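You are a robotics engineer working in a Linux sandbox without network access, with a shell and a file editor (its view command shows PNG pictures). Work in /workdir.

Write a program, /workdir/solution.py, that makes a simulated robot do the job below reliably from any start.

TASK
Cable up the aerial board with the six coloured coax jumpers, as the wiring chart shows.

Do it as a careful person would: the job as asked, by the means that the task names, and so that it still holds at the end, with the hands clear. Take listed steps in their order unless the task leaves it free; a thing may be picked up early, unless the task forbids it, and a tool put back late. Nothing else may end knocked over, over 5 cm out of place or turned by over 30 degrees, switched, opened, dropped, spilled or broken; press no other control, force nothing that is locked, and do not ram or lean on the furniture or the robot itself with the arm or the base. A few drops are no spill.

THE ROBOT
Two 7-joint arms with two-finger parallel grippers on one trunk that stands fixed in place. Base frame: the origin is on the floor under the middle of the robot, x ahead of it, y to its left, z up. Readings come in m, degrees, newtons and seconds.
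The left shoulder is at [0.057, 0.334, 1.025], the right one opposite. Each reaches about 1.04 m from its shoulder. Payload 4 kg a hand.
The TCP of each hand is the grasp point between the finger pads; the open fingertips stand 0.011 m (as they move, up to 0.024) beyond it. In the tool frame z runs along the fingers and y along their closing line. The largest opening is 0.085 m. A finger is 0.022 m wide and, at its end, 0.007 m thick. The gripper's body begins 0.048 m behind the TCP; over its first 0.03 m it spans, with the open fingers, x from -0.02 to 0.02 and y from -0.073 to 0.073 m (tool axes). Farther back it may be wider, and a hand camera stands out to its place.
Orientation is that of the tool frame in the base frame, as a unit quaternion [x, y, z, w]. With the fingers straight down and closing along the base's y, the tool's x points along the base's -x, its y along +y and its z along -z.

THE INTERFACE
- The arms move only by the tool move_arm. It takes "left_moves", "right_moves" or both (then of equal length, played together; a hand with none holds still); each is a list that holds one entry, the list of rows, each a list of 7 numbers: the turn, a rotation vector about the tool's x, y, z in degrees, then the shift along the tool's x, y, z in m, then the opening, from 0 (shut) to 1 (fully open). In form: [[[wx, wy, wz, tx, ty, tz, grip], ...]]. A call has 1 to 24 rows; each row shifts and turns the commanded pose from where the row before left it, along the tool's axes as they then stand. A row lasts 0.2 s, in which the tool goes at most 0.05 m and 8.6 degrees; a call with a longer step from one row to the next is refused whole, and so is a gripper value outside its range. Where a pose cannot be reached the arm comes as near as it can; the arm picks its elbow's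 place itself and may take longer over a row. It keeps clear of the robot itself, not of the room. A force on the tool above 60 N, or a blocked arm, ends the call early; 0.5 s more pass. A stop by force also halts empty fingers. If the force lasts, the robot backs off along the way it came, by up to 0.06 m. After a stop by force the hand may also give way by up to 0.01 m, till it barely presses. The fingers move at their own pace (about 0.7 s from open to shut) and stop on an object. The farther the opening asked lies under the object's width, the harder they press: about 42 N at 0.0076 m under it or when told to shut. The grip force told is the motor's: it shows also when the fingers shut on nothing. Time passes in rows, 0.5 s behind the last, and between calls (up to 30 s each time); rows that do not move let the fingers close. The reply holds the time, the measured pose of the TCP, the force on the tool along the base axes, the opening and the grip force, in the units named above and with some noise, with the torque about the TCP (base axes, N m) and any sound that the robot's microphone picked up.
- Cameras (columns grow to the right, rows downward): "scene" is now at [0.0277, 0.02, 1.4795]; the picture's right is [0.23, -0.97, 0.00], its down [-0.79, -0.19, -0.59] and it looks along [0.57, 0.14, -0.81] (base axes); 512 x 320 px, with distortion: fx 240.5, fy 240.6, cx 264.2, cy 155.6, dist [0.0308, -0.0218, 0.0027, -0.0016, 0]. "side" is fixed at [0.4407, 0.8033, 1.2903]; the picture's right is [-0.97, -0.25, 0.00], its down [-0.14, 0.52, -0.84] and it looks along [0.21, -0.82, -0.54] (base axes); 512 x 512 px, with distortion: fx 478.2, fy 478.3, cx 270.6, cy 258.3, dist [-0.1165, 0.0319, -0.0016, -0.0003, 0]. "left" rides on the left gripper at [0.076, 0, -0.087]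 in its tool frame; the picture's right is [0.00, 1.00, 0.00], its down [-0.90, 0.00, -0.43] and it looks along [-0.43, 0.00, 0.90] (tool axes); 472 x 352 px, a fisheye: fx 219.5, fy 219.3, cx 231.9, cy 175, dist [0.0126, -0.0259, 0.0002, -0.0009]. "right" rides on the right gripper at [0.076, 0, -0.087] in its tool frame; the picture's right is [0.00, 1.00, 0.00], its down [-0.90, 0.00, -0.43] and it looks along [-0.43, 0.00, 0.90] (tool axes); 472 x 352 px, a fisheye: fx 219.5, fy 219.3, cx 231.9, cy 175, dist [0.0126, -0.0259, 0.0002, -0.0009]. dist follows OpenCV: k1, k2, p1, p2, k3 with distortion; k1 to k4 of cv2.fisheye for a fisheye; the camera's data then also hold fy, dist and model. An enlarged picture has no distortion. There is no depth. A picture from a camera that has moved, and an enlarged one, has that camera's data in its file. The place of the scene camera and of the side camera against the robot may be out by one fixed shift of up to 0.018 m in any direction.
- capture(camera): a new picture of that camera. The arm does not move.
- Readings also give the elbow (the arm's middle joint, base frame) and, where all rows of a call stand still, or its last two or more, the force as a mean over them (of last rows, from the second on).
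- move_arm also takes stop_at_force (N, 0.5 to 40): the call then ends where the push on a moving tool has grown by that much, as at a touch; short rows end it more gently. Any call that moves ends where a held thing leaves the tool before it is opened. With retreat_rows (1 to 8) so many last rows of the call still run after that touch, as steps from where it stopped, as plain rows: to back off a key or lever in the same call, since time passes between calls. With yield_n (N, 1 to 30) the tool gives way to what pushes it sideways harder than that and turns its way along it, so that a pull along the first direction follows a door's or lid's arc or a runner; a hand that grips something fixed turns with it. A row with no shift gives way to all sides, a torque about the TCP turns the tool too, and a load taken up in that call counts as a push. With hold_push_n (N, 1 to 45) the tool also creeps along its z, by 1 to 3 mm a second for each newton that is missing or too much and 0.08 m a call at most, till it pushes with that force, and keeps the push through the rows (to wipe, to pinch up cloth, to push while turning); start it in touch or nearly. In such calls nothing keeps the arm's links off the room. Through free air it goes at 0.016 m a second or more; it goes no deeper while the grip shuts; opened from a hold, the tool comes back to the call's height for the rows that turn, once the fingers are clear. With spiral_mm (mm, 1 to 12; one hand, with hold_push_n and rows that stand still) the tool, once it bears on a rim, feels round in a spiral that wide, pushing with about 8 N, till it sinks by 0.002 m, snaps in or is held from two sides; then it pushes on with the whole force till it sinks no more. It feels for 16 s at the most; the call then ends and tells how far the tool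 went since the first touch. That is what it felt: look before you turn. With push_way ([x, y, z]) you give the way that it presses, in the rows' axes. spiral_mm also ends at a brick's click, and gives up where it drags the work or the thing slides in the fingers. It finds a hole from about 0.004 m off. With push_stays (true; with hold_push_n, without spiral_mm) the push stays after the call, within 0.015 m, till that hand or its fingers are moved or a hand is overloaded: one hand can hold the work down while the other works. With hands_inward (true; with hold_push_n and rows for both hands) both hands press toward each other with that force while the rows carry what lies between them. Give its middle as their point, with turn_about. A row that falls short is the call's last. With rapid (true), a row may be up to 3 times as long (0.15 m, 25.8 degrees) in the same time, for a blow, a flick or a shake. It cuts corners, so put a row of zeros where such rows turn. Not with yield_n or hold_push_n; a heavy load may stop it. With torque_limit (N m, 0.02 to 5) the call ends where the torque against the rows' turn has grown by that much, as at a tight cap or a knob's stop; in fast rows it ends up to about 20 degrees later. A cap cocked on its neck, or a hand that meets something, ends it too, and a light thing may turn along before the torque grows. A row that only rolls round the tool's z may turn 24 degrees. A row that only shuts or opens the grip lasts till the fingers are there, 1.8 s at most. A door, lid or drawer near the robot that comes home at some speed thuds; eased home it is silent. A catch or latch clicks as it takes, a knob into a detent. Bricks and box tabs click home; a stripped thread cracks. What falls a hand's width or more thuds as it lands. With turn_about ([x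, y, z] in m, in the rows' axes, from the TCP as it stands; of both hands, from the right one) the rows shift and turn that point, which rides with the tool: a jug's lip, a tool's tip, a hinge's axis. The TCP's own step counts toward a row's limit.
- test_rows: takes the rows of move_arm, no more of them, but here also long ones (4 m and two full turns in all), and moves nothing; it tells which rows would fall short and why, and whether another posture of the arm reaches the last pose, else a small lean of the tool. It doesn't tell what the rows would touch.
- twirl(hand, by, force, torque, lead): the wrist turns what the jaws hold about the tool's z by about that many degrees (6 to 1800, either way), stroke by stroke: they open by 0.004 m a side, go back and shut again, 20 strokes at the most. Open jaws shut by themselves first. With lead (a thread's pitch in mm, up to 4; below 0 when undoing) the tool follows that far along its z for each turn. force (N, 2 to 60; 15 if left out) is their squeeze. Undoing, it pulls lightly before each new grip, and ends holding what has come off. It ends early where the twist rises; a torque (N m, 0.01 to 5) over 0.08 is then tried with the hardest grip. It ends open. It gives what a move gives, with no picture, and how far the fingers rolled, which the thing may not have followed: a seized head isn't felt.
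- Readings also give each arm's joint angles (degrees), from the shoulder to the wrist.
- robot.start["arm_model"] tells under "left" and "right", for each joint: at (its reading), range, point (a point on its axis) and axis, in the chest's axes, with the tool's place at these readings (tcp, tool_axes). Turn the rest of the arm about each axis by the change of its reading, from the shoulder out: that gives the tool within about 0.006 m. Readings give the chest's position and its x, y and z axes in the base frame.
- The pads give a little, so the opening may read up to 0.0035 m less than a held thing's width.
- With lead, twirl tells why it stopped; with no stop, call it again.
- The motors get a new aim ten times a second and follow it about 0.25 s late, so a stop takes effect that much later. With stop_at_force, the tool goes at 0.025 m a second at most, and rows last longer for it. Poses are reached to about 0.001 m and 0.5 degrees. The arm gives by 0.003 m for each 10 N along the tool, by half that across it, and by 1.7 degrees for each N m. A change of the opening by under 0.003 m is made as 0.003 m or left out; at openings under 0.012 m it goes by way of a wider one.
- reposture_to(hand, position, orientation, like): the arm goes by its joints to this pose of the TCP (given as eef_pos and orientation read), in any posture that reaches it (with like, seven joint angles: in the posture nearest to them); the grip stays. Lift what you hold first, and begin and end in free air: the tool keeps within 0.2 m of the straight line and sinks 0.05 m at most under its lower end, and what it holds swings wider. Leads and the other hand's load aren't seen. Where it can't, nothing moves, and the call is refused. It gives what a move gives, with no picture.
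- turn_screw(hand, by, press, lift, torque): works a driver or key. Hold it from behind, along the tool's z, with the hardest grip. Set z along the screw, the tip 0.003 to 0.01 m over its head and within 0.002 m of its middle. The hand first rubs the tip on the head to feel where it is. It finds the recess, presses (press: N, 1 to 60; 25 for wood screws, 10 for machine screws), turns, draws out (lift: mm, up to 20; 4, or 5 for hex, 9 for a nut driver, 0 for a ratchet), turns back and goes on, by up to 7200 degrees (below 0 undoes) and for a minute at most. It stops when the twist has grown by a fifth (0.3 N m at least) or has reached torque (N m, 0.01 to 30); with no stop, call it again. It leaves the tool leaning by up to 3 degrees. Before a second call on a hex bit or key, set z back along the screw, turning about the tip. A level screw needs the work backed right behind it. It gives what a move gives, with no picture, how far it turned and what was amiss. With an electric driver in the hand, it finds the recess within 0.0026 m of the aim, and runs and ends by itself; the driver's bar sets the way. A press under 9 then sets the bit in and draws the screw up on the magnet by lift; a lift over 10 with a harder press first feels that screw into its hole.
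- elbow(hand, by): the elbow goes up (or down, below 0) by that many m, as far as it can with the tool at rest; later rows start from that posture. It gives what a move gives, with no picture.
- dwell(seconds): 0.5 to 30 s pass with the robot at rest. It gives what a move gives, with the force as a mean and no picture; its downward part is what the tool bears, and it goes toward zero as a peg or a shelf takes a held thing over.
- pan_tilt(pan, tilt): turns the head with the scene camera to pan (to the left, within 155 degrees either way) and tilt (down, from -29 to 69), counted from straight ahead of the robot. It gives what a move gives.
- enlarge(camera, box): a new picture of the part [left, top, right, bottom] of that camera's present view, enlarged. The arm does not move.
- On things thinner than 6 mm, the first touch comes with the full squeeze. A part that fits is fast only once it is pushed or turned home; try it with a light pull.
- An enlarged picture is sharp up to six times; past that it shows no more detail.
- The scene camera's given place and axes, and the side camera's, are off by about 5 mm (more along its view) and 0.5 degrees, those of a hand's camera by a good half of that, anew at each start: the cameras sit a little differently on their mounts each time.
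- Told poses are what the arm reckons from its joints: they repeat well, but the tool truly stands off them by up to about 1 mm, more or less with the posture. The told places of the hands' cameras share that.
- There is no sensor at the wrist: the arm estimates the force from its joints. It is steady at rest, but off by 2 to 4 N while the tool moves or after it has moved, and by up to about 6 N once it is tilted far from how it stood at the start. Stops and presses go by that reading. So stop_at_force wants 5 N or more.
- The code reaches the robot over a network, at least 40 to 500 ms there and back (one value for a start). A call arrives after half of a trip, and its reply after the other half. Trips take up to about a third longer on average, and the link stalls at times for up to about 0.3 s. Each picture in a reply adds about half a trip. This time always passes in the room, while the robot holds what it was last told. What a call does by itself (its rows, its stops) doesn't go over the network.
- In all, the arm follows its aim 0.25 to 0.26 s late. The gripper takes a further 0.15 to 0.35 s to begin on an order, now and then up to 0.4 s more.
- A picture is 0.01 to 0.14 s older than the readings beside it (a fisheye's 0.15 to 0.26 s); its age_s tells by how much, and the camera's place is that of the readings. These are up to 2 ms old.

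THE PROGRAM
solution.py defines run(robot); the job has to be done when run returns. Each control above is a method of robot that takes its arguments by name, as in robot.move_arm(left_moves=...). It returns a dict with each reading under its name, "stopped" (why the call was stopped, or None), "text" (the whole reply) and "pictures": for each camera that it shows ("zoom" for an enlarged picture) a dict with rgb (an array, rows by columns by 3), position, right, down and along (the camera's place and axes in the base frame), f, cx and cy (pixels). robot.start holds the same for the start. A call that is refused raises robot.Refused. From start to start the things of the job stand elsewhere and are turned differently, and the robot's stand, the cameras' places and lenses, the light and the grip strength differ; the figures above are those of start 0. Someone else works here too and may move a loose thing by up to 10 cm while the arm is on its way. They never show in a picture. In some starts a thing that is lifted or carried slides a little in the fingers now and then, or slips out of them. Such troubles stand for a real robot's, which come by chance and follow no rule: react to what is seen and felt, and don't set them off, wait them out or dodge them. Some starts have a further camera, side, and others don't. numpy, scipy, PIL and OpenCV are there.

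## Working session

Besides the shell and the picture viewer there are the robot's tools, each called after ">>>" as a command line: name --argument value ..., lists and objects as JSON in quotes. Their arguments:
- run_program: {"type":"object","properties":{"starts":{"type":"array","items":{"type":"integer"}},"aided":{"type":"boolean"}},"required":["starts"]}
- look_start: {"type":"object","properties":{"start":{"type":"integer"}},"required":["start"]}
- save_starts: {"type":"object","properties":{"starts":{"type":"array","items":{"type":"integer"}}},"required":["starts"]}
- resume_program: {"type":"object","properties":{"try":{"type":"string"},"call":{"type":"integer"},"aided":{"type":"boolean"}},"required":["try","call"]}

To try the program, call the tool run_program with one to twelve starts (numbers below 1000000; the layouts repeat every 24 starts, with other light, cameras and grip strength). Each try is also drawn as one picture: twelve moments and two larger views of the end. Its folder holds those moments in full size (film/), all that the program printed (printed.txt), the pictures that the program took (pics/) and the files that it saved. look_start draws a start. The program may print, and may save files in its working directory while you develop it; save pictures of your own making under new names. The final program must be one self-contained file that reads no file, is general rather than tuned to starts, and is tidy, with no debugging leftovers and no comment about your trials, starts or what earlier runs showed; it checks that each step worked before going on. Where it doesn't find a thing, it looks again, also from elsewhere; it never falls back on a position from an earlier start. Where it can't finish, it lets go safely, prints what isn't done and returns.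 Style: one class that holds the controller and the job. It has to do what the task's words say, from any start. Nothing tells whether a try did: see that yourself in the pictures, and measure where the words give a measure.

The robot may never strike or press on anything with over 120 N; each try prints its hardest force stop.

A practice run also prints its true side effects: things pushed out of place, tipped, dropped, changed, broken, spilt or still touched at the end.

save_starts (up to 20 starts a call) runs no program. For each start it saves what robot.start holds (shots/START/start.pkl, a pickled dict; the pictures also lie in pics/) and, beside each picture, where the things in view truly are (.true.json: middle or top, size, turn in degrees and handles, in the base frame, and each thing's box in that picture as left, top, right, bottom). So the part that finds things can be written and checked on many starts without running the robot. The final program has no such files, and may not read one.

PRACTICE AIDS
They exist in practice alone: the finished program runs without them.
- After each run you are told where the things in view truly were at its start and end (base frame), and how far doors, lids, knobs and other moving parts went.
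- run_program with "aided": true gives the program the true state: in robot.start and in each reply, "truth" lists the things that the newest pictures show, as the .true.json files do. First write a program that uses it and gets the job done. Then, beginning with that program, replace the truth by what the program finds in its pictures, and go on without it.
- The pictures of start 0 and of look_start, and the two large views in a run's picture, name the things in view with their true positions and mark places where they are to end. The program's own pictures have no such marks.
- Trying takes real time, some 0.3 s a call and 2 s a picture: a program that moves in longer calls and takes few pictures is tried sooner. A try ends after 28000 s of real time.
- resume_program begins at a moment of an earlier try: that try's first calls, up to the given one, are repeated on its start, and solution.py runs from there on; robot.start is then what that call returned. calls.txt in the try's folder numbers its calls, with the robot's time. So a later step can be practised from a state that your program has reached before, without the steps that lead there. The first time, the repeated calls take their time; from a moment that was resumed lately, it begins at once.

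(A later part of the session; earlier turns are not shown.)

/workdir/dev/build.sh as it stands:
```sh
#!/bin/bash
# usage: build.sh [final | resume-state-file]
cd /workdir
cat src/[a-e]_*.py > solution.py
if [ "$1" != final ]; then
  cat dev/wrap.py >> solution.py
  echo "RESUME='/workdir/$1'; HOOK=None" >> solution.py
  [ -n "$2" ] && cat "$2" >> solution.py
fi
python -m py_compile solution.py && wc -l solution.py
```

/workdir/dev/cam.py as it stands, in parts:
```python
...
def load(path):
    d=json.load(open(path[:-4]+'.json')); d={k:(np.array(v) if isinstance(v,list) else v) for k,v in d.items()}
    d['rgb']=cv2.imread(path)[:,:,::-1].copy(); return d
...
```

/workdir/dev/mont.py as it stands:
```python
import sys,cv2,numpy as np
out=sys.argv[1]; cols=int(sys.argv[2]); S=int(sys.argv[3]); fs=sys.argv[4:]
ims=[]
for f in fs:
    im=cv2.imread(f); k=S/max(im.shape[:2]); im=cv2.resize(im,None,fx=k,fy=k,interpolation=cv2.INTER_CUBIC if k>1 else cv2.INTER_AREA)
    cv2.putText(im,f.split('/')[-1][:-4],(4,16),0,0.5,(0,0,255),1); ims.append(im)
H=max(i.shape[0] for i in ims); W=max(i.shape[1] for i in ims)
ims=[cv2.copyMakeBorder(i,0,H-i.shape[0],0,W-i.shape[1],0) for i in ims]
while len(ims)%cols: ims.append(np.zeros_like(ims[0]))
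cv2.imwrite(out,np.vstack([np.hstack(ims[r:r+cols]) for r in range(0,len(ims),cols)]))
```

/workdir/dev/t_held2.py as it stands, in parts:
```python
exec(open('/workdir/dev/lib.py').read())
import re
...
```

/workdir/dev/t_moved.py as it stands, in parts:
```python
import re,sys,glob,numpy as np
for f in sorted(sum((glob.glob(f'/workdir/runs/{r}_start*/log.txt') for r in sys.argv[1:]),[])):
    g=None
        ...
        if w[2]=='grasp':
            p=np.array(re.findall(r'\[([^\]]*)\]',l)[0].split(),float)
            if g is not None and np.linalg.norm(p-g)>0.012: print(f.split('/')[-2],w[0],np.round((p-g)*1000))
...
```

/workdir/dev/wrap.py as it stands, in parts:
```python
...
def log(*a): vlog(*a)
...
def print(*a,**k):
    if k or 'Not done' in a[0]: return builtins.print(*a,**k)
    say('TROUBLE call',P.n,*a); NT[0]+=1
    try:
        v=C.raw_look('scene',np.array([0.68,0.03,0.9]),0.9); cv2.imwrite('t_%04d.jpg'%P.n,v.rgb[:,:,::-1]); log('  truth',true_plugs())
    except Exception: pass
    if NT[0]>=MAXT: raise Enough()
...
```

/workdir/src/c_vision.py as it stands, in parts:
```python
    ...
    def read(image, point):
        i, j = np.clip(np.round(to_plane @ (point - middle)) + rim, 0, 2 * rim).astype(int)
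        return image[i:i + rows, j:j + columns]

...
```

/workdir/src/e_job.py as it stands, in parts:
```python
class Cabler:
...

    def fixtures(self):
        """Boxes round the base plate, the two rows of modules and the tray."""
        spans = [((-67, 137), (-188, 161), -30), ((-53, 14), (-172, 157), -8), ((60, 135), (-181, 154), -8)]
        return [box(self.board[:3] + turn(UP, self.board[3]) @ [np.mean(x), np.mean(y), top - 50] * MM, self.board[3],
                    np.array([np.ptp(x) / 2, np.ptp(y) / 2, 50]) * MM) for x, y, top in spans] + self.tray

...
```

```bash
cd /workdir; grep "blue" runs/046_start47/log.txt | cut -c1-260; python dev/mont.py v/m.png 3 500 runs/046_start47/q_*.jpg
```

```text
149 242   blue [('plug', [0.834, -0.066, 1.167]), ('plug', [0.784, 0.0, 0.913]), ('mper', [0.823, 0.078, 0.763]), ('plug', [0.823, 0.168, 0.75]), ('plug', [0.876, 0.15, 0.75])]
150 242   blue [('plug', [0.834, -0.066, 1.167]), ('plug', [0.784, -0.002, 0.913]), ('mper', [0.824, 0.083, 0.763]), ('plug', [0.824, 0.172, 0.75]), ('plug', [0.878, 0.154, 0.75])]
151 242   blue [('plug', [0.834, -0.066, 1.167]), ('plug', [0.784, -0.004, 0.913]), ('mper', [0.826, 0.087, 0.763]), ('plug', [0.825, 0.177, 0.75]), ('plug', [0.88, 0.159, 0.75])]
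```

View /workdir/v/m.png

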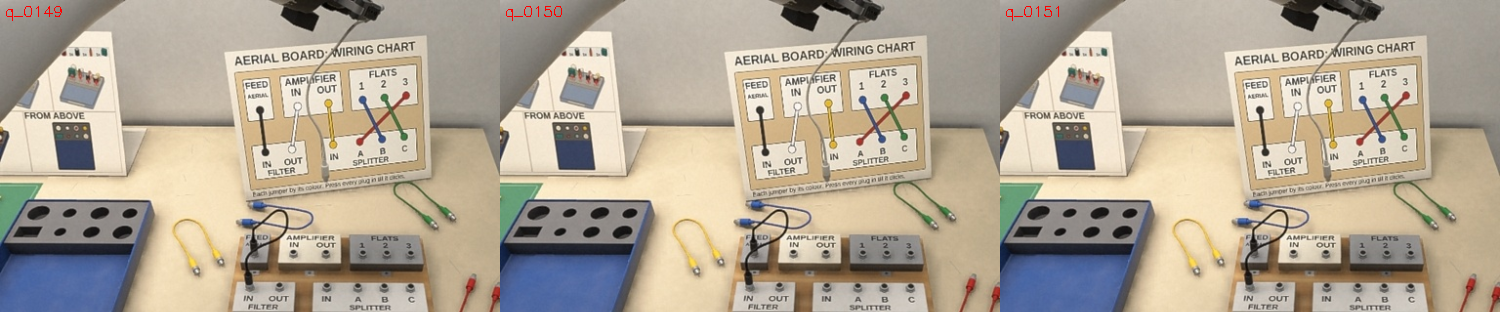

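```bash
cd /workdir; cat > dev/t_blue.py <<'EOF'
import re,sys,glob,numpy as np,pickle
exec(open('/workdir/dev/lib.py').read())
for f in sorted(sum((glob.glob(f'/workdir/runs/{r}_start*/log.txt') for r in sys.argv[1:]),[])):
    d=f[:-8]; L=open(f).read().split('\n')
    if not any('fixtures' in l for l in L): continue
    s=int(d.split('start')[1])%24
    T=[]
    for k in range(0,200,24):
        for g in glob.glob(f'/workdir/shots/{s+k}/pics/*.true.json')+glob.glob(f'/workdir/shots/{s+k}/*.true.json'):
            j=json.load(open(g)); j=j if isinstance(j,list) else j.get('things',j)
            T+=[(t['name'],t['centre']) for t in j if 'centre' in t]
    b=np.array([c for n,c in T if n=='blue coax plug']); order=[l.split()[4] for l in L if '== step' in l]
    col=None; out=[]
    for l in L:
        w=l.split()
        if len(w)>4 and w[2]=='==': col=w[4]
        if len(w)>3 and w[2]=='lying' and col=='blue' and len(out)<2: out.append(np.array(re.findall(r'\[([^\]]*)\]',l)[0].split(),float))
    if len(b) and out and order.index('white')<order.index('blue'):
        m=[np.round(1000*(p-b[np.linalg.norm(b-p,axis=1).argmin()]))[:2] for p in out]
        if np.abs(m).max()>12: print(d.split('/')[-1],s,m)
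EOF
python dev/t_blue.py 03[0-9] 04[0-9]
```

```text
030_start8 8 [array([-12., -40.]), array([ -9., -58.])]
032_start8 8 [array([  1., -10.]), array([-13., -13.])]
033_start10 10 [array([ -5., -26.]), array([ -8., -26.])]
035_start16 16 [array([ -3., -14.]), array([ -3., -14.])]
042_start29 5 [array([-5., 16.]), array([-6., 16.])]
042_start32 8 [array([-17.,   0.]), array([-17.,   0.])]
043_start34 10 [array([ -6., -36.]), array([-12., -41.])]
043_start47 23 [array([108., 274.]), array([108., 274.])]
```

```bash
cd /workdir; awk '$1>=462 && $1<=504' runs/043_start40/log.txt | grep -v "   move\|reposture" | cut -c1-130; python dev/t_probe.py 042 043 | cut -c1-130 | grep -v "^('[a-z]*', '[A-Z0-9 ]*') \["; python dev/mont.py v/m.png 3 450 runs/043_start40/o_047*held.jpg runs/043_start40/o_0504*held.jpg runs/043_start40/t_0505.jpg
```

```text
462 883   hanging [0.6031 0.0002 0.9824] [ 0.1652 -0.4825 -0.8602] 31 [0.62 0.56]  1.5s
462 883    plan_take 8.0 lean 62 head -11 yaw -0
462 883    plan_take 8.0 lean 62 head -11 yaw -0
462 883    plan_take 8.0 lean 62 head -11 yaw -0
465 888   hanging [0.6029 0.     0.9824] [ 0.1703 -0.4748 -0.8635] 30 [0.63 0.62]  1.1s
467 893   follow [ 0.   0.2 -0. ] 0.68 
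468 896   took left 0.0136 [ 5.  0. 20.]
469 896   held left [ 4.8  0.6 21.4] ang 47.8 True score 0.50 tilt 24 
469 896 == step green {'left': True, 'right': True} 8
469 896 carry_to_board
472 904 plug_in right FLATS 2
476 908   held right [ 4.8 -0.8 21.3] ang 50.5 True score 0.58 tilt 2 
477 910   probe right mouth [-0.2  0.2] [-1.3, -0.8, 4.2]
478 912    nudge [  0.    0.  -12.5] h 8.6 [-4.3, -1.1, 11.9] off 2.3 -0.2 
479 913    nudge [-2.3 -0.4 -5. ] h 8.5 [-0.8, 0.2, 16.3] off 2.3 0.0 
480 915    nudge [ 2.3  0.4 17.5] h 13.1 [-1.4, -1.0, 0.7] off 0.1 0.3 
480 915   pressed (False, False)
481 916   probe right mouth [-0.2  0.2] [-1.4, -1.0, 1.0]
482 917    nudge [  0.    0.  -12.5] h 9.4 [-5.2, -4.3, 13.8] off -2.0 -0.6 
483 919    nudge [ 0.   0.  12.5] h 13.5 [-1.4, -0.9, 0.0] off -2.2 -0.8 
483 919   pressed (False, False)
486 922   probe right mouth [-0.2  0.2] [-1.9, -0.9, 1.1]
487 924    nudge [  0.    0.  -12.5] h 8.6 [-3.0, -2.2, 12.4] off 2.4 -0.3 
488 925    nudge [-1.4 -0.9 -5. ] h 8.6 [-2.1, -1.4, 18.3] off 2.4 -0.2 
489 927    nudge [ 1.4  0.9 17.5] h 12.5 [-0.4, -1.0, 1.7] off 1.3 0.4 
489 927   pressed (False, False)
492 930   probe right mouth [-0.2  0.2] [-0.4, -1.4, 1.2]
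493 932    nudge [  0.    0.  -12.5] h 9.5 [-4.6, -4.3, 13.9] off -3.3 -0.3 
494 933    nudge [ 0.   0.  12.5] h 12.7 [-1.5, -0.4, 0.2] off -3.2 0.6 
494 933   pressed (False, False)
496 936   probe right mouth [-0.2  0.2] [-1.0, -2.6, 1.4]
497 937    nudge [  0.    0.  -12.5] h 6.8 [-5.0, -1.1, 12.4] off 4.3 -0.3 
498 938    nudge [-2.8  0.4 -5. ] h 6.6 [-2.7, -1.1, 16.7] off 4.2 -0.1 
499 940    nudge [ -2.7   0.1 -11. ] h 5.5 [-3.0, -3.0, 29.4] off 4.5 0.2 
500 941    nudge [-1.7 -0.4 -4. ] h 4.9 [-1.1, -1.6, 33.3] off 5.0 0.4 
501 942    nudge [-0.7  0.3 -4. ] h 3.8 [-2.2, -1.8, 36.2] off 5.4 0.5 
502 945    nudge [ 8.  -0.4 36.5] h 12.8 [-0.7, 0.2, 0.8] off 3.9 -1.2 
502 945   pressed (True, False)
504 947   held right [ 3.1 -0.9 21.2] ang 63.6 False score 0.63 tilt 13 
504 947 TROUBLE call 504 green jumper: the plug has shifted in the fingers
('left', 'FEED AERIAL') 043_start34 97 3 [1.0, -0.5] 46.3
('left', 'FEED AERIAL') 043_start35 97 3 [1.0, 0.0] 49.6
('left', 'FILTER OUT') 043_start45 198 2 [-2.7, 0.5] 48.4
('left', 'SPLITTER IN') 043_start45 289 5 [3.5, 1.0] 51.3
('right', 'FLATS 2') 042_start33 469 2 [-1.1, 0.2] 54.5
('left', 'SPLITTER C') 043_start44 483 3 [0.4, 0.8] 47.4
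('left', 'SPLITTER C') 043_start45 478 3 [1.7, 0.2] 49.0
('left', 'SPLITTER A') 042_start26 576 3 [1.3, 0.3] 48.8
('left', 'SPLITTER A') 043_start46 530 5 [3.4, 0.6] 49.7
B 30 44 0 
B 44 47 22 [-0.7 -0.3 -0.1  0.3  0.7]
B 47 49 67 [-1.1 -0.6 -0.2  0.2  0.8]
B 49 51 54 [-1.  -0.3  0.2  0.3  1.1]
B 51 53 13 [-0.6 -0.4 -0.1  0.4  1.8]
B 53 55 3 [-1.6 -1.4 -1.2 -1.2 -1.1]
B 55 60 3 [-0.9 -0.8 -0.8 -0.7 -0.6]
B [-0.10506129 -0.03301501  0.01704963  0.00494164] 0.7254179061382159 0.7224469498682121
```

View /workdir/v/m.png

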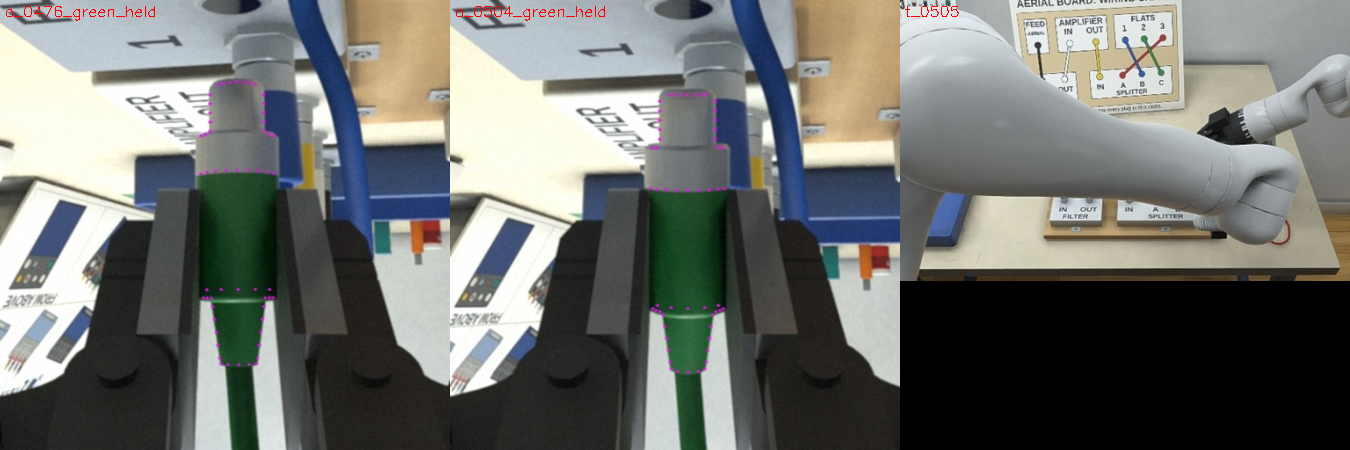

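```bash
cd /workdir; dev/build.sh
```

```text
1562 solution.py
```

>>> run_program --starts '[50,56,58,59,63,71,49,51,52,54]' --aided true

```text
start 50: the program ran to its end; ended at 934 s after 595 calls; force stops 0; side effects: none; picture: runs/047_start50/film.png
truly, at the start (base frame, m): black coax jumper middle [0.492, 0.266, 0.743]; black coax plug middle [0.567, 0.314, 0.747], turned -74.0 degrees; black coax plug middle [0.581, 0.269, 0.747], turned -73.0 degrees; white coax jumper middle [0.832, -0.043, 0.748]; white coax plug middle [0.875, -0.108, 0.747], turned -170.0 degrees; white coax plug middle [0.827, -0.116, 0.747], turned -171.0 degrees; yellow coax jumper middle [0.845, 0.3, 0.743]; yellow coax plug middle [0.783, 0.236, 0.747], turned -62.0 degrees; yellow coax plug middle [0.759, 0.278, 0.747], turned -62.0 degrees; red coax jumper middle [0.533, -0.289, 0.743]; red coax plug middle [0.622, -0.281, 0.747], turned -98.0 degrees; red coax plug middle [0.614, -0.328, 0.747], turned -99.0 degrees; blue coax jumper middle [0.79, -0.058, 0.744]; blue coax plug middle [0.779, 0.031, 0.747], turned -8.0 degrees; blue coax plug middle [0.827, 0.023, 0.747], turned -130.0 degrees; green coax jumper middle [0.798, -0.293, 0.743]
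truly, at the end (base frame, m): black coax jumper middle [0.635, 0.077, 0.869]; black coax plug middle [0.593, 0.112, 0.803], turned 43.0 degrees; black coax plug middle [0.673, 0.11, 0.803], turned -159.0 degrees; white coax jumper middle [0.64, 0.072, 0.869]; white coax plug middle [0.671, 0.038, 0.803], turned 27.0 degrees; white coax plug middle [0.593, 0.06, 0.803], turned 1.0 degrees; yellow coax jumper middle [0.633, 0.008, 0.873]; yellow coax plug middle [0.59, -0.022, 0.803], turned -145.0 degrees; yellow coax plug middle [0.67, -0.022, 0.803], turned -119.0 degrees; red coax jumper middle [0.65, -0.103, 0.865]; red coax plug middle [0.666, -0.177, 0.803], turned 153.0 degrees; red coax plug middle [0.589, -0.076, 0.803], turned -40.0 degrees; blue coax jumper middle [0.623, -0.064, 0.852]; blue coax plug middle [0.668, -0.09, 0.803], turned 112.0 degrees; blue coax plug middle [0.588, -0.122, 0.803], turned -10.0 degrees; green coax jumper middle [0.63, -0.113, 0.857]
end: calls 594 clock 934.4 seated 12

start 56: the program ran to its end; ended at 1008 s after 611 calls; force stops 0; side effects: none; picture: runs/047_start56/film.png
truly, at the start (base frame, m): black coax jumper middle [0.597, 0.279, 0.743]; black coax plug middle [0.682, 0.307, 0.747], turned -64.0 degrees; black coax plug middle [0.684, 0.259, 0.747], turned 90.0 degrees; white coax jumper middle [0.839, -0.008, 0.745]; white coax plug middle [0.87, -0.093, 0.747], turned -173.0 degrees; white coax plug middle [0.824, -0.094, 0.747], turned -175.0 degrees; yellow coax jumper middle [0.861, 0.293, 0.743]; yellow coax plug middle [0.789, 0.24, 0.747], turned -71.0 degrees; yellow coax plug middle [0.772, 0.285, 0.747], turned -71.0 degrees; red coax jumper middle [0.569, -0.253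, 0.743]; red coax plug middle [0.656, -0.233, 0.747], turned -91.0 degrees; red coax plug middle [0.654, -0.281, 0.747], turned -92.0 degrees; blue coax jumper middle [0.841, 0.042, 0.745]; blue coax plug middle [0.791, 0.118, 0.747], turned 17.0 degrees; blue coax plug middle [0.849, 0.132, 0.747], turned 10.0 degrees; green coax jumper middle [0.914, -0.244, 0.743]
truly, at the end (base frame, m): black coax jumper middle [0.627, 0.16, 0.881]; black coax plug middle [0.667, 0.14, 0.803], turned 145.0 degrees; black coax plug middle [0.588, 0.133, 0.803], turned 142.0 degrees; white coax jumper middle [0.634, 0.081, 0.886]; white coax plug middle [0.593, 0.081, 0.803], turned -129.0 degrees; white coax plug middle [0.673, 0.068, 0.803], turned -77.0 degrees; yellow coax jumper middle [0.641, 0.042, 0.843]; yellow coax plug middle [0.678, 0.008, 0.803], turned 142.0 degrees; yellow coax plug middle [0.6, -0.001, 0.803], turned -92.0 degrees; red coax jumper middle [0.649, -0.106, 0.883]; red coax plug middle [0.604, -0.055, 0.803], turned -135.0 degrees; red coax plug middle [0.692, -0.146, 0.803], turned -131.0 degrees; blue coax jumper middle [0.635, -0.042, 0.844]; blue coax plug middle [0.609, -0.1, 0.803], turned -142.0 degrees; blue coax plug middle [0.684, -0.059, 0.803], turned -131.0 degrees; green coax jumper middle [0.644, -0.091, 0.849]
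end: calls 610 clock 1008.3 seated 12

start 58: the program ran to its end; ended at 958 s after 582 calls; force stops 0; side effects: none; picture: runs/047_start58/film.png
truly, at the start (base frame, m): black coax jumper middle [0.598, 0.364, 0.743]; black coax plug middle [0.686, 0.377, 0.747], turned -73.0 degrees; black coax plug middle [0.68, 0.329, 0.747], turned 81.0 degrees; white coax jumper middle [0.836, 0.048, 0.745]; white coax plug middle [0.84, -0.042, 0.748], turned 29.0 degrees; white coax plug middle [0.794, -0.03, 0.747], turned -12.0 degrees; yellow coax jumper middle [0.833, 0.328, 0.743]; yellow coax plug middle [0.745, 0.316, 0.747], turned -100.0 degrees; yellow coax plug middle [0.752, 0.364, 0.747], turned -100.0 degrees; red coax jumper middle [0.522, -0.209, 0.743]; red coax plug middle [0.592, -0.152, 0.747], turned -65.0 degrees; red coax plug middle [0.611, -0.196, 0.747], turned -66.0 degrees; blue coax jumper middle [0.871, 0.08, 0.745]; blue coax plug middle [0.863, 0.169, 0.748], turned -140.0 degrees; blue coax plug middle [0.909, 0.16, 0.747], turned 170.0 degrees; green coax jumper middle [0.879, -0.232, 0.743]
truly, at the end (base frame, m): black coax jumper middle [0.644, 0.178, 0.84]; black coax plug middle [0.603, 0.221, 0.803], turned 36.0 degrees; black coax plug middle [0.682, 0.219, 0.803], turned -153.0 degrees; white coax jumper middle [0.648, 0.18, 0.821]; white coax plug middle [0.68, 0.148, 0.803], turned -147.0 degrees; white coax plug middle [0.603, 0.169, 0.803], turned -165.0 degrees; yellow coax jumper middle [0.643, 0.122, 0.869]; yellow coax plug middle [0.6, 0.087, 0.803], turned -146.0 degrees; yellow coax plug middle [0.679, 0.088, 0.803], turned -132.0 degrees; red coax jumper middle [0.638, -0.024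, 0.884]; red coax plug middle [0.599, 0.033, 0.803], turned -139.0 degrees; red coax plug middle [0.675, -0.068, 0.803], turned -130.0 degrees; blue coax jumper middle [0.633, 0.037, 0.828]; blue coax plug middle [0.597, -0.013, 0.803], turned -164.0 degrees; blue coax plug middle [0.677, 0.019, 0.803], turned -80.0 degrees; green coax jumper middle [0.633, -0.006, 0.841]
end: calls 582 clock 957.7 seated 12

start 59: the program ran to its end; ended at 1026 s after 608 calls; force stops 0; side effects: none; picture: runs/047_start59/film.png
truly, at the start (base frame, m): black coax jumper middle [0.531, 0.256, 0.742]; black coax plug middle [0.619, 0.239, 0.747], turned 64.0 degrees; black coax plug middle [0.598, 0.196, 0.747], turned 64.0 degrees; white coax jumper middle [0.935, -0.152, 0.75]; white coax plug middle [0.921, -0.233, 0.748], turned 170.0 degrees; white coax plug middle [0.868, -0.201, 0.747], turned 116.0 degrees; yellow coax jumper middle [0.935, 0.277, 0.743]; yellow coax plug middle [0.869, 0.217, 0.747], turned -65.0 degrees; yellow coax plug middle [0.847, 0.259, 0.747], turned -65.0 degrees; red coax jumper middle [0.506, -0.298, 0.737]; red coax plug middle [0.594, -0.293, 0.747], turned 78.0 degrees; red coax plug middle [0.584, -0.34, 0.747], turned 68.0 degrees; blue coax jumper middle [0.859, -0.073, 0.743]; blue coax plug middle [0.864, 0.016, 0.747], turned 128.0 degrees; blue coax plug middle [0.903, 0.002, 0.747], turned -17.0 degrees; green coax jumper middle [0.804, -0.289, 0.743]
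truly, at the end (base frame, m): black coax jumper middle [0.673, 0.11, 0.882]; black coax plug middle [0.709, 0.089, 0.803], turned 136.0 degrees; black coax plug middle [0.63, 0.089, 0.803], turned 139.0 degrees; white coax jumper middle [0.677, 0.061, 0.84]; white coax plug middle [0.63, 0.037, 0.803], turned 51.0 degrees; white coax plug middle [0.709, 0.017, 0.803], turned 3.0 degrees; yellow coax jumper middle [0.677, -0.008, 0.845]; yellow coax plug middle [0.708, -0.044, 0.803], turned 140.0 degrees; yellow coax plug middle [0.63, -0.045, 0.803], turned -118.0 degrees; red coax jumper middle [0.694, -0.125, 0.865]; red coax plug middle [0.708, -0.199, 0.803], turned 129.0 degrees; red coax plug middle [0.63, -0.099, 0.803], turned -16.0 degrees; blue coax jumper middle [0.661, -0.089, 0.829]; blue coax plug middle [0.708, -0.111, 0.803], turned 96.0 degrees; blue coax plug middle [0.629, -0.145, 0.803], turned 26.0 degrees; green coax jumper middle [0.664, -0.139, 0.836]
end: calls 608 clock 1026.0 seated 12

start 63: the program ran to its end; ended at 987 s after 591 calls; force stops 0; side effects: none; picture: runs/047_start63/film.png
truly, at the start (base frame, m): black coax jumper middle [0.603, 0.249, 0.743]; black coax plug middle [0.688, 0.276, 0.747], turned -64.0 degrees; black coax plug middle [0.69, 0.228, 0.747], turned 90.0 degrees; white coax jumper middle [0.873, -0.021, 0.743]; white coax plug middle [0.858, -0.11, 0.747], turned -34.0 degrees; white coax plug middle [0.815, -0.088, 0.747], turned 155.0 degrees; yellow coax jumper middle [0.845, 0.277, 0.743]; yellow coax plug middle [0.756, 0.273, 0.747], turned -106.0 degrees; yellow coax plug middle [0.767, 0.32, 0.747], turned -105.0 degrees; red coax jumper middle [0.58, -0.217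, 0.743]; red coax plug middle [0.669, -0.22, 0.747], turned -106.0 degrees; red coax plug middle [0.655, -0.265, 0.747], turned -106.0 degrees; blue coax jumper middle [0.833, -0.017, 0.744]; blue coax plug middle [0.819, 0.033, 0.747], turned -142.0 degrees; blue coax plug middle [0.856, 0.063, 0.747], turned -137.0 degrees; green coax jumper middle [0.943, -0.251, 0.743]
truly, at the end (base frame, m): black coax jumper middle [0.66, 0.169, 0.882]; black coax plug middle [0.697, 0.149, 0.803], turned 136.0 degrees; black coax plug middle [0.618, 0.147, 0.803], turned 138.0 degrees; white coax jumper middle [0.667, 0.111, 0.822]; white coax plug middle [0.699, 0.077, 0.803], turned -156.0 degrees; white coax plug middle [0.62, 0.095, 0.803], turned -139.0 degrees; yellow coax jumper middle [0.662, 0.047, 0.871]; yellow coax plug middle [0.621, 0.013, 0.803], turned -147.0 degrees; yellow coax plug middle [0.7, 0.017, 0.803], turned -115.0 degrees; red coax jumper middle [0.664, -0.096, 0.883]; red coax plug middle [0.622, -0.041, 0.803], turned -141.0 degrees; red coax plug middle [0.704, -0.138, 0.803], turned -130.0 degrees; blue coax jumper middle [0.703, -0.09, 0.822]; blue coax plug middle [0.702, -0.053, 0.806], turned 73.0 degrees; blue coax plug middle [0.624, -0.087, 0.803], turned 167.0 degrees; green coax jumper middle [0.667, -0.082, 0.869]
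end: calls 591 clock 987.3 seated 12

start 71: the program ran to its end; ended at 1223 s after 646 calls; force stops 0; side effects: none; picture: runs/047_start71/film.png
truly, at the start (base frame, m): black coax jumper middle [0.546, 0.262, 0.743]; black coax plug middle [0.611, 0.324, 0.747], turned -38.0 degrees; black coax plug middle [0.633, 0.281, 0.747], turned 116.0 degrees; white coax jumper middle [0.804, -0.012, 0.745]; white coax plug middle [0.844, -0.09, 0.747], turned 25.0 degrees; white coax plug middle [0.803, -0.102, 0.747], turned 14.0 degrees; yellow coax jumper middle [0.79, 0.271, 0.743]; yellow coax plug middle [0.728, 0.207, 0.747], turned -62.0 degrees; yellow coax plug middle [0.704, 0.249, 0.747], turned -62.0 degrees; red coax jumper middle [0.577, -0.256, 0.743]; red coax plug middle [0.665, -0.271, 0.747], turned -114.0 degrees; red coax plug middle [0.645, -0.314, 0.747], turned -114.0 degrees; blue coax jumper middle [0.836, 0.066, 0.746]; blue coax plug middle [0.827, 0.151, 0.747], turned 178.0 degrees; blue coax plug middle [0.863, 0.152, 0.747], turned 176.0 degrees; green coax jumper middle [0.915, -0.191, 0.743]
truly, at the end (base frame, m): black coax jumper middle [0.666, 0.092, 0.855]; black coax plug middle [0.623, 0.131, 0.803], turned 42.0 degrees; black coax plug middle [0.702, 0.131, 0.803], turned -155.0 degrees; white coax jumper middle [0.667, 0.076, 0.885]; white coax plug middle [0.623, 0.08, 0.803], turned -136.0 degrees; white coax plug middle [0.702, 0.059, 0.803], turned -81.0 degrees; yellow coax jumper middle [0.67, 0.035, 0.859]; yellow coax plug middle [0.701, -0.001, 0.803], turned 128.0 degrees; yellow coax plug middle [0.622, -0.003, 0.803], turned -80.0 degrees; red coax jumper middle [0.663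, -0.113, 0.884]; red coax plug middle [0.622, -0.057, 0.803], turned -140.0 degrees; red coax plug middle [0.701, -0.156, 0.803], turned -128.0 degrees; blue coax jumper middle [0.664, -0.123, 0.825]; blue coax plug middle [0.621, -0.103, 0.803], turned -58.0 degrees; blue coax plug middle [0.7, -0.07, 0.804], turned 156.0 degrees; green coax jumper middle [0.665, -0.101, 0.871]
TROUBLE call 362 blue jumper: the hanging plug gave way before the hand
end: calls 645 clock 1222.9 seated 12

start 49: the program ran to its end; ended at 1059 s after 591 calls; force stops 0; side effects: none; picture: runs/047_start49/film.png
truly, at the start (base frame, m): black coax jumper middle [0.514, 0.254, 0.743]; black coax plug middle [0.596, 0.289, 0.747], turned 97.0 degrees; black coax plug middle [0.603, 0.241, 0.747], turned -82.0 degrees; white coax jumper middle [0.812, -0.012, 0.745]; white coax plug middle [0.864, -0.087, 0.747], turned 18.0 degrees; white coax plug middle [0.796, -0.105, 0.747], turned 23.0 degrees; yellow coax jumper middle [0.923, 0.279, 0.743]; yellow coax plug middle [0.85, 0.228, 0.747], turned -73.0 degrees; yellow coax plug middle [0.834, 0.273, 0.747], turned -73.0 degrees; red coax jumper middle [0.472, -0.243, 0.74]; red coax plug middle [0.557, -0.267, 0.747], turned 59.0 degrees; red coax plug middle [0.532, -0.309, 0.747], turned 59.0 degrees; blue coax jumper middle [0.806, -0.007, 0.745]; blue coax plug middle [0.78, 0.08, 0.748], turned -132.0 degrees; blue coax plug middle [0.841, 0.079, 0.747], turned 173.0 degrees; green coax jumper middle [0.727, -0.324, 0.743]
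truly, at the end (base frame, m): black coax jumper middle [0.65, 0.177, 0.882]; black coax plug middle [0.684, 0.152, 0.803], turned 136.0 degrees; black coax plug middle [0.605, 0.158, 0.803], turned 136.0 degrees; white coax jumper middle [0.643, 0.1, 0.886]; white coax plug middle [0.602, 0.106, 0.803], turned -138.0 degrees; white coax plug middle [0.679, 0.081, 0.803], turned -95.0 degrees; yellow coax jumper middle [0.644, 0.06, 0.842]; yellow coax plug middle [0.675, 0.021, 0.803], turned 133.0 degrees; yellow coax plug middle [0.596, 0.025, 0.803], turned -109.0 degrees; red coax jumper middle [0.632, -0.077, 0.882]; red coax plug middle [0.592, -0.029, 0.803], turned -168.0 degrees; red coax plug middle [0.664, -0.135, 0.803], turned -92.0 degrees; blue coax jumper middle [0.63, -0.099, 0.829]; blue coax plug middle [0.589, -0.075, 0.803], turned -65.0 degrees; blue coax plug middle [0.669, -0.048, 0.803], turned 152.0 degrees; green coax jumper middle [0.628, -0.078, 0.874]
end: calls 591 clock 1059.1 seated 12

start 51: the program ran to its end; ended at 1157 s after 605 calls; force stops 0; side effects: none; picture: runs/047_start51/film.png
truly, at the start (base frame, m): black coax jumper middle [0.584, 0.187, 0.743]; black coax plug middle [0.658, 0.237, 0.747], turned -48.0 degrees; black coax plug middle [0.673, 0.191, 0.747], turned 106.0 degrees; white coax jumper middle [0.879, -0.109, 0.743]; white coax plug middle [0.858, -0.196, 0.747], turned 175.0 degrees; white coax plug middle [0.816, -0.172, 0.747], turned -32.0 degrees; yellow coax jumper middle [0.864, 0.222, 0.743]; yellow coax plug middle [0.781, 0.188, 0.747], turned -86.0 degrees; yellow coax plug middle [0.776, 0.236, 0.747], turned -86.0 degrees; red coax jumper middle [0.504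, -0.288, 0.743]; red coax plug middle [0.593, -0.281, 0.747], turned 79.0 degrees; red coax plug middle [0.584, -0.328, 0.747], turned -101.0 degrees; blue coax jumper middle [0.84, -0.01, 0.743]; blue coax plug middle [0.825, 0.078, 0.747], turned -2.0 degrees; blue coax plug middle [0.873, 0.073, 0.747], turned -4.0 degrees; green coax jumper middle [0.846, -0.286, 0.743]
truly, at the end (base frame, m): black coax jumper middle [0.641, 0.103, 0.882]; black coax plug middle [0.679, 0.082, 0.803], turned 143.0 degrees; black coax plug middle [0.6, 0.079, 0.803], turned 137.0 degrees; white coax jumper middle [0.646, 0.04, 0.82]; white coax plug middle [0.683, 0.011, 0.803], turned -148.0 degrees; white coax plug middle [0.603, 0.027, 0.803], turned -161.0 degrees; yellow coax jumper middle [0.647, -0.02, 0.872]; yellow coax plug middle [0.607, -0.055, 0.803], turned -138.0 degrees; yellow coax plug middle [0.686, -0.049, 0.803], turned -127.0 degrees; red coax jumper middle [0.652, -0.165, 0.883]; red coax plug middle [0.609, -0.109, 0.803], turned -133.0 degrees; red coax plug middle [0.693, -0.205, 0.803], turned -132.0 degrees; blue coax jumper middle [0.64, -0.1, 0.835]; blue coax plug middle [0.612, -0.155, 0.803], turned -136.0 degrees; blue coax plug middle [0.689, -0.116, 0.803], turned -142.0 degrees; green coax jumper middle [0.646, -0.147, 0.836]
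end: calls 605 clock 1157.0 seated 12

start 52: the program ran to its end; ended at 1050 s after 613 calls; force stops 0; side effects: none; picture: runs/047_start52/film.png
truly, at the start (base frame, m): black coax jumper middle [0.586, 0.261, 0.743]; black coax plug middle [0.669, 0.295, 0.747], turned -76.0 degrees; black coax plug middle [0.675, 0.247, 0.747], turned 94.0 degrees; white coax jumper middle [0.807, -0.048, 0.743]; white coax plug middle [0.862, -0.119, 0.747], turned 21.0 degrees; white coax plug middle [0.817, -0.137, 0.747], turned 22.0 degrees; yellow coax jumper middle [0.837, 0.269, 0.743]; yellow coax plug middle [0.748, 0.283, 0.747], turned -117.0 degrees; yellow coax plug middle [0.769, 0.327, 0.747], turned -117.0 degrees; red coax jumper middle [0.544, -0.241, 0.743]; red coax plug middle [0.632, -0.223, 0.747], turned -92.0 degrees; red coax plug middle [0.629, -0.271, 0.747], turned -93.0 degrees; blue coax jumper middle [0.854, 0.114, 0.743]; blue coax plug middle [0.818, 0.196, 0.747], turned 12.0 degrees; blue coax plug middle [0.866, 0.203, 0.747], turned 10.0 degrees; green coax jumper middle [0.801, -0.235, 0.743]
truly, at the end (base frame, m): black coax jumper middle [0.656, 0.201, 0.881]; black coax plug middle [0.694, 0.18, 0.803], turned 141.0 degrees; black coax plug middle [0.614, 0.176, 0.803], turned 141.0 degrees; white coax jumper middle [0.666, 0.14, 0.877]; white coax plug middle [0.617, 0.124, 0.803], turned -128.0 degrees; white coax plug middle [0.697, 0.108, 0.803], turned -100.0 degrees; yellow coax jumper middle [0.663, 0.083, 0.844]; yellow coax plug middle [0.699, 0.048, 0.803], turned 138.0 degrees; yellow coax plug middle [0.62, 0.042, 0.803], turned -99.0 degrees; red coax jumper middle [0.689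, -0.036, 0.861]; red coax plug middle [0.706, -0.108, 0.803], turned 157.0 degrees; red coax plug middle [0.623, -0.012, 0.803], turned -41.0 degrees; blue coax jumper middle [0.654, 0.0, 0.846]; blue coax plug middle [0.625, -0.058, 0.803], turned -152.0 degrees; blue coax plug middle [0.702, -0.02, 0.803], turned -137.0 degrees; green coax jumper middle [0.658, -0.047, 0.847]
end: calls 612 clock 1049.7 seated 12

start 54: the program ran to its end; ended at 1082 s after 606 calls; force stops 0; side effects: none; picture: runs/047_start54/film.png
truly, at the start (base frame, m): black coax jumper middle [0.496, 0.251, 0.743]; black coax plug middle [0.572, 0.297, 0.747], turned 107.0 degrees; black coax plug middle [0.585, 0.251, 0.747], turned -74.0 degrees; white coax jumper middle [0.85, 0.0, 0.743]; white coax plug middle [0.84, -0.088, 0.747], turned 164.0 degrees; white coax plug middle [0.795, -0.07, 0.747], turned -24.0 degrees; yellow coax jumper middle [0.816, 0.279, 0.743]; yellow coax plug middle [0.738, 0.236, 0.747], turned -79.0 degrees; yellow coax plug middle [0.727, 0.283, 0.747], turned -79.0 degrees; red coax jumper middle [0.572, -0.229, 0.743]; red coax plug middle [0.659, -0.21, 0.747], turned -92.0 degrees; red coax plug middle [0.656, -0.258, 0.747], turned -93.0 degrees; blue coax jumper middle [0.852, 0.108, 0.743]; blue coax plug middle [0.788, 0.165, 0.747], turned 29.0 degrees; blue coax plug middle [0.825, 0.197, 0.747], turned 32.0 degrees; green coax jumper middle [0.85, -0.249, 0.743]
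truly, at the end (base frame, m): black coax jumper middle [0.628, 0.108, 0.839]; black coax plug middle [0.584, 0.147, 0.803], turned 35.0 degrees; black coax plug middle [0.663, 0.151, 0.803], turned -137.0 degrees; white coax jumper middle [0.631, 0.109, 0.823]; white coax plug middle [0.667, 0.08, 0.803], turned -144.0 degrees; white coax plug middle [0.587, 0.095, 0.803], turned -164.0 degrees; yellow coax jumper middle [0.637, 0.055, 0.846]; yellow coax plug middle [0.67, 0.02, 0.803], turned 134.0 degrees; yellow coax plug middle [0.592, 0.013, 0.803], turned -92.0 degrees; red coax jumper middle [0.64, -0.094, 0.883]; red coax plug middle [0.595, -0.041, 0.803], turned -138.0 degrees; red coax plug middle [0.679, -0.136, 0.803], turned -126.0 degrees; blue coax jumper middle [0.629, -0.029, 0.84]; blue coax plug middle [0.597, -0.086, 0.803], turned -134.0 degrees; blue coax plug middle [0.674, -0.048, 0.803], turned -140.0 degrees; green coax jumper middle [0.622, -0.083, 0.839]
TROUBLE call 418 green jumper: move_arm was stopped: stopped in row 6 (right hand): the held thing left the tool; the commanded pose is now the measured one
end: calls 606 clock 1081.7 seated 12
```

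```bash
cd /workdir; grep -h "heard" runs/04[237]_start*/log.txt | grep "  !" | sed 's/.*heard/heard/' | sort | uniq -c; grep -l "heard: pop" runs/04[237]_start*/log.txt; grep "seated\|pop\|inspect" runs/047_start63/log.txt | cut -c1-150; python dev/mont.py v/m.png 2 760 $(ls runs/047_start63/p_*.jpg | tail -6)
```

```text
    282 heard: snap']
110 188   seated FEED AERIAL left BA [0.6974 0.1471 0.7914] true (array([0.697, 0.149, 0.803]), 1)
125 209   seated FILTER IN right BA [0.6184 0.1454 0.7914] true (array([0.618, 0.147, 0.803]), 0)
209 349   seated AMPLIFIER IN right BA [0.6989 0.0751 0.7914] true (array([0.699, 0.077, 0.803]), 1)
223 371   seated FILTER OUT left BA [0.6195 0.0934 0.7914] true (array([0.62 , 0.095, 0.803]), 2)
295 500   seated AMPLIFIER OUT right BA [0.7001 0.0151 0.7914] true (array([0.7  , 0.017, 0.803]), 0)
310 522   seated SPLITTER IN left BA [0.6212 0.0115 0.7914] true (array([0.621, 0.013, 0.803]), 1)
384 654   seated FLATS 1 right BA [ 0.7015 -0.0529  0.7914] true (array([ 0.702, -0.053,  0.805]), 7)
399 676   seated SPLITTER B left BA [ 0.6232 -0.0885  0.7914] true (array([ 0.624, -0.087,  0.803]), 3)
489 829   seated FLATS 2 right BA [ 0.7024 -0.0969  0.7914] true None
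504 850   seated SPLITTER C left BA [ 0.6242 -0.1345  0.7914] true None
573 956   seated FLATS 3 right BA [ 0.7033 -0.1409  0.7914] true (array([ 0.704, -0.138,  0.803]), 2)
587 977   seated SPLITTER A left BA [ 0.6223 -0.0425  0.7914] true (array([ 0.622, -0.041,  0.803]), 1)
591 987 end: calls 591 clock 987.3 seated 12
```

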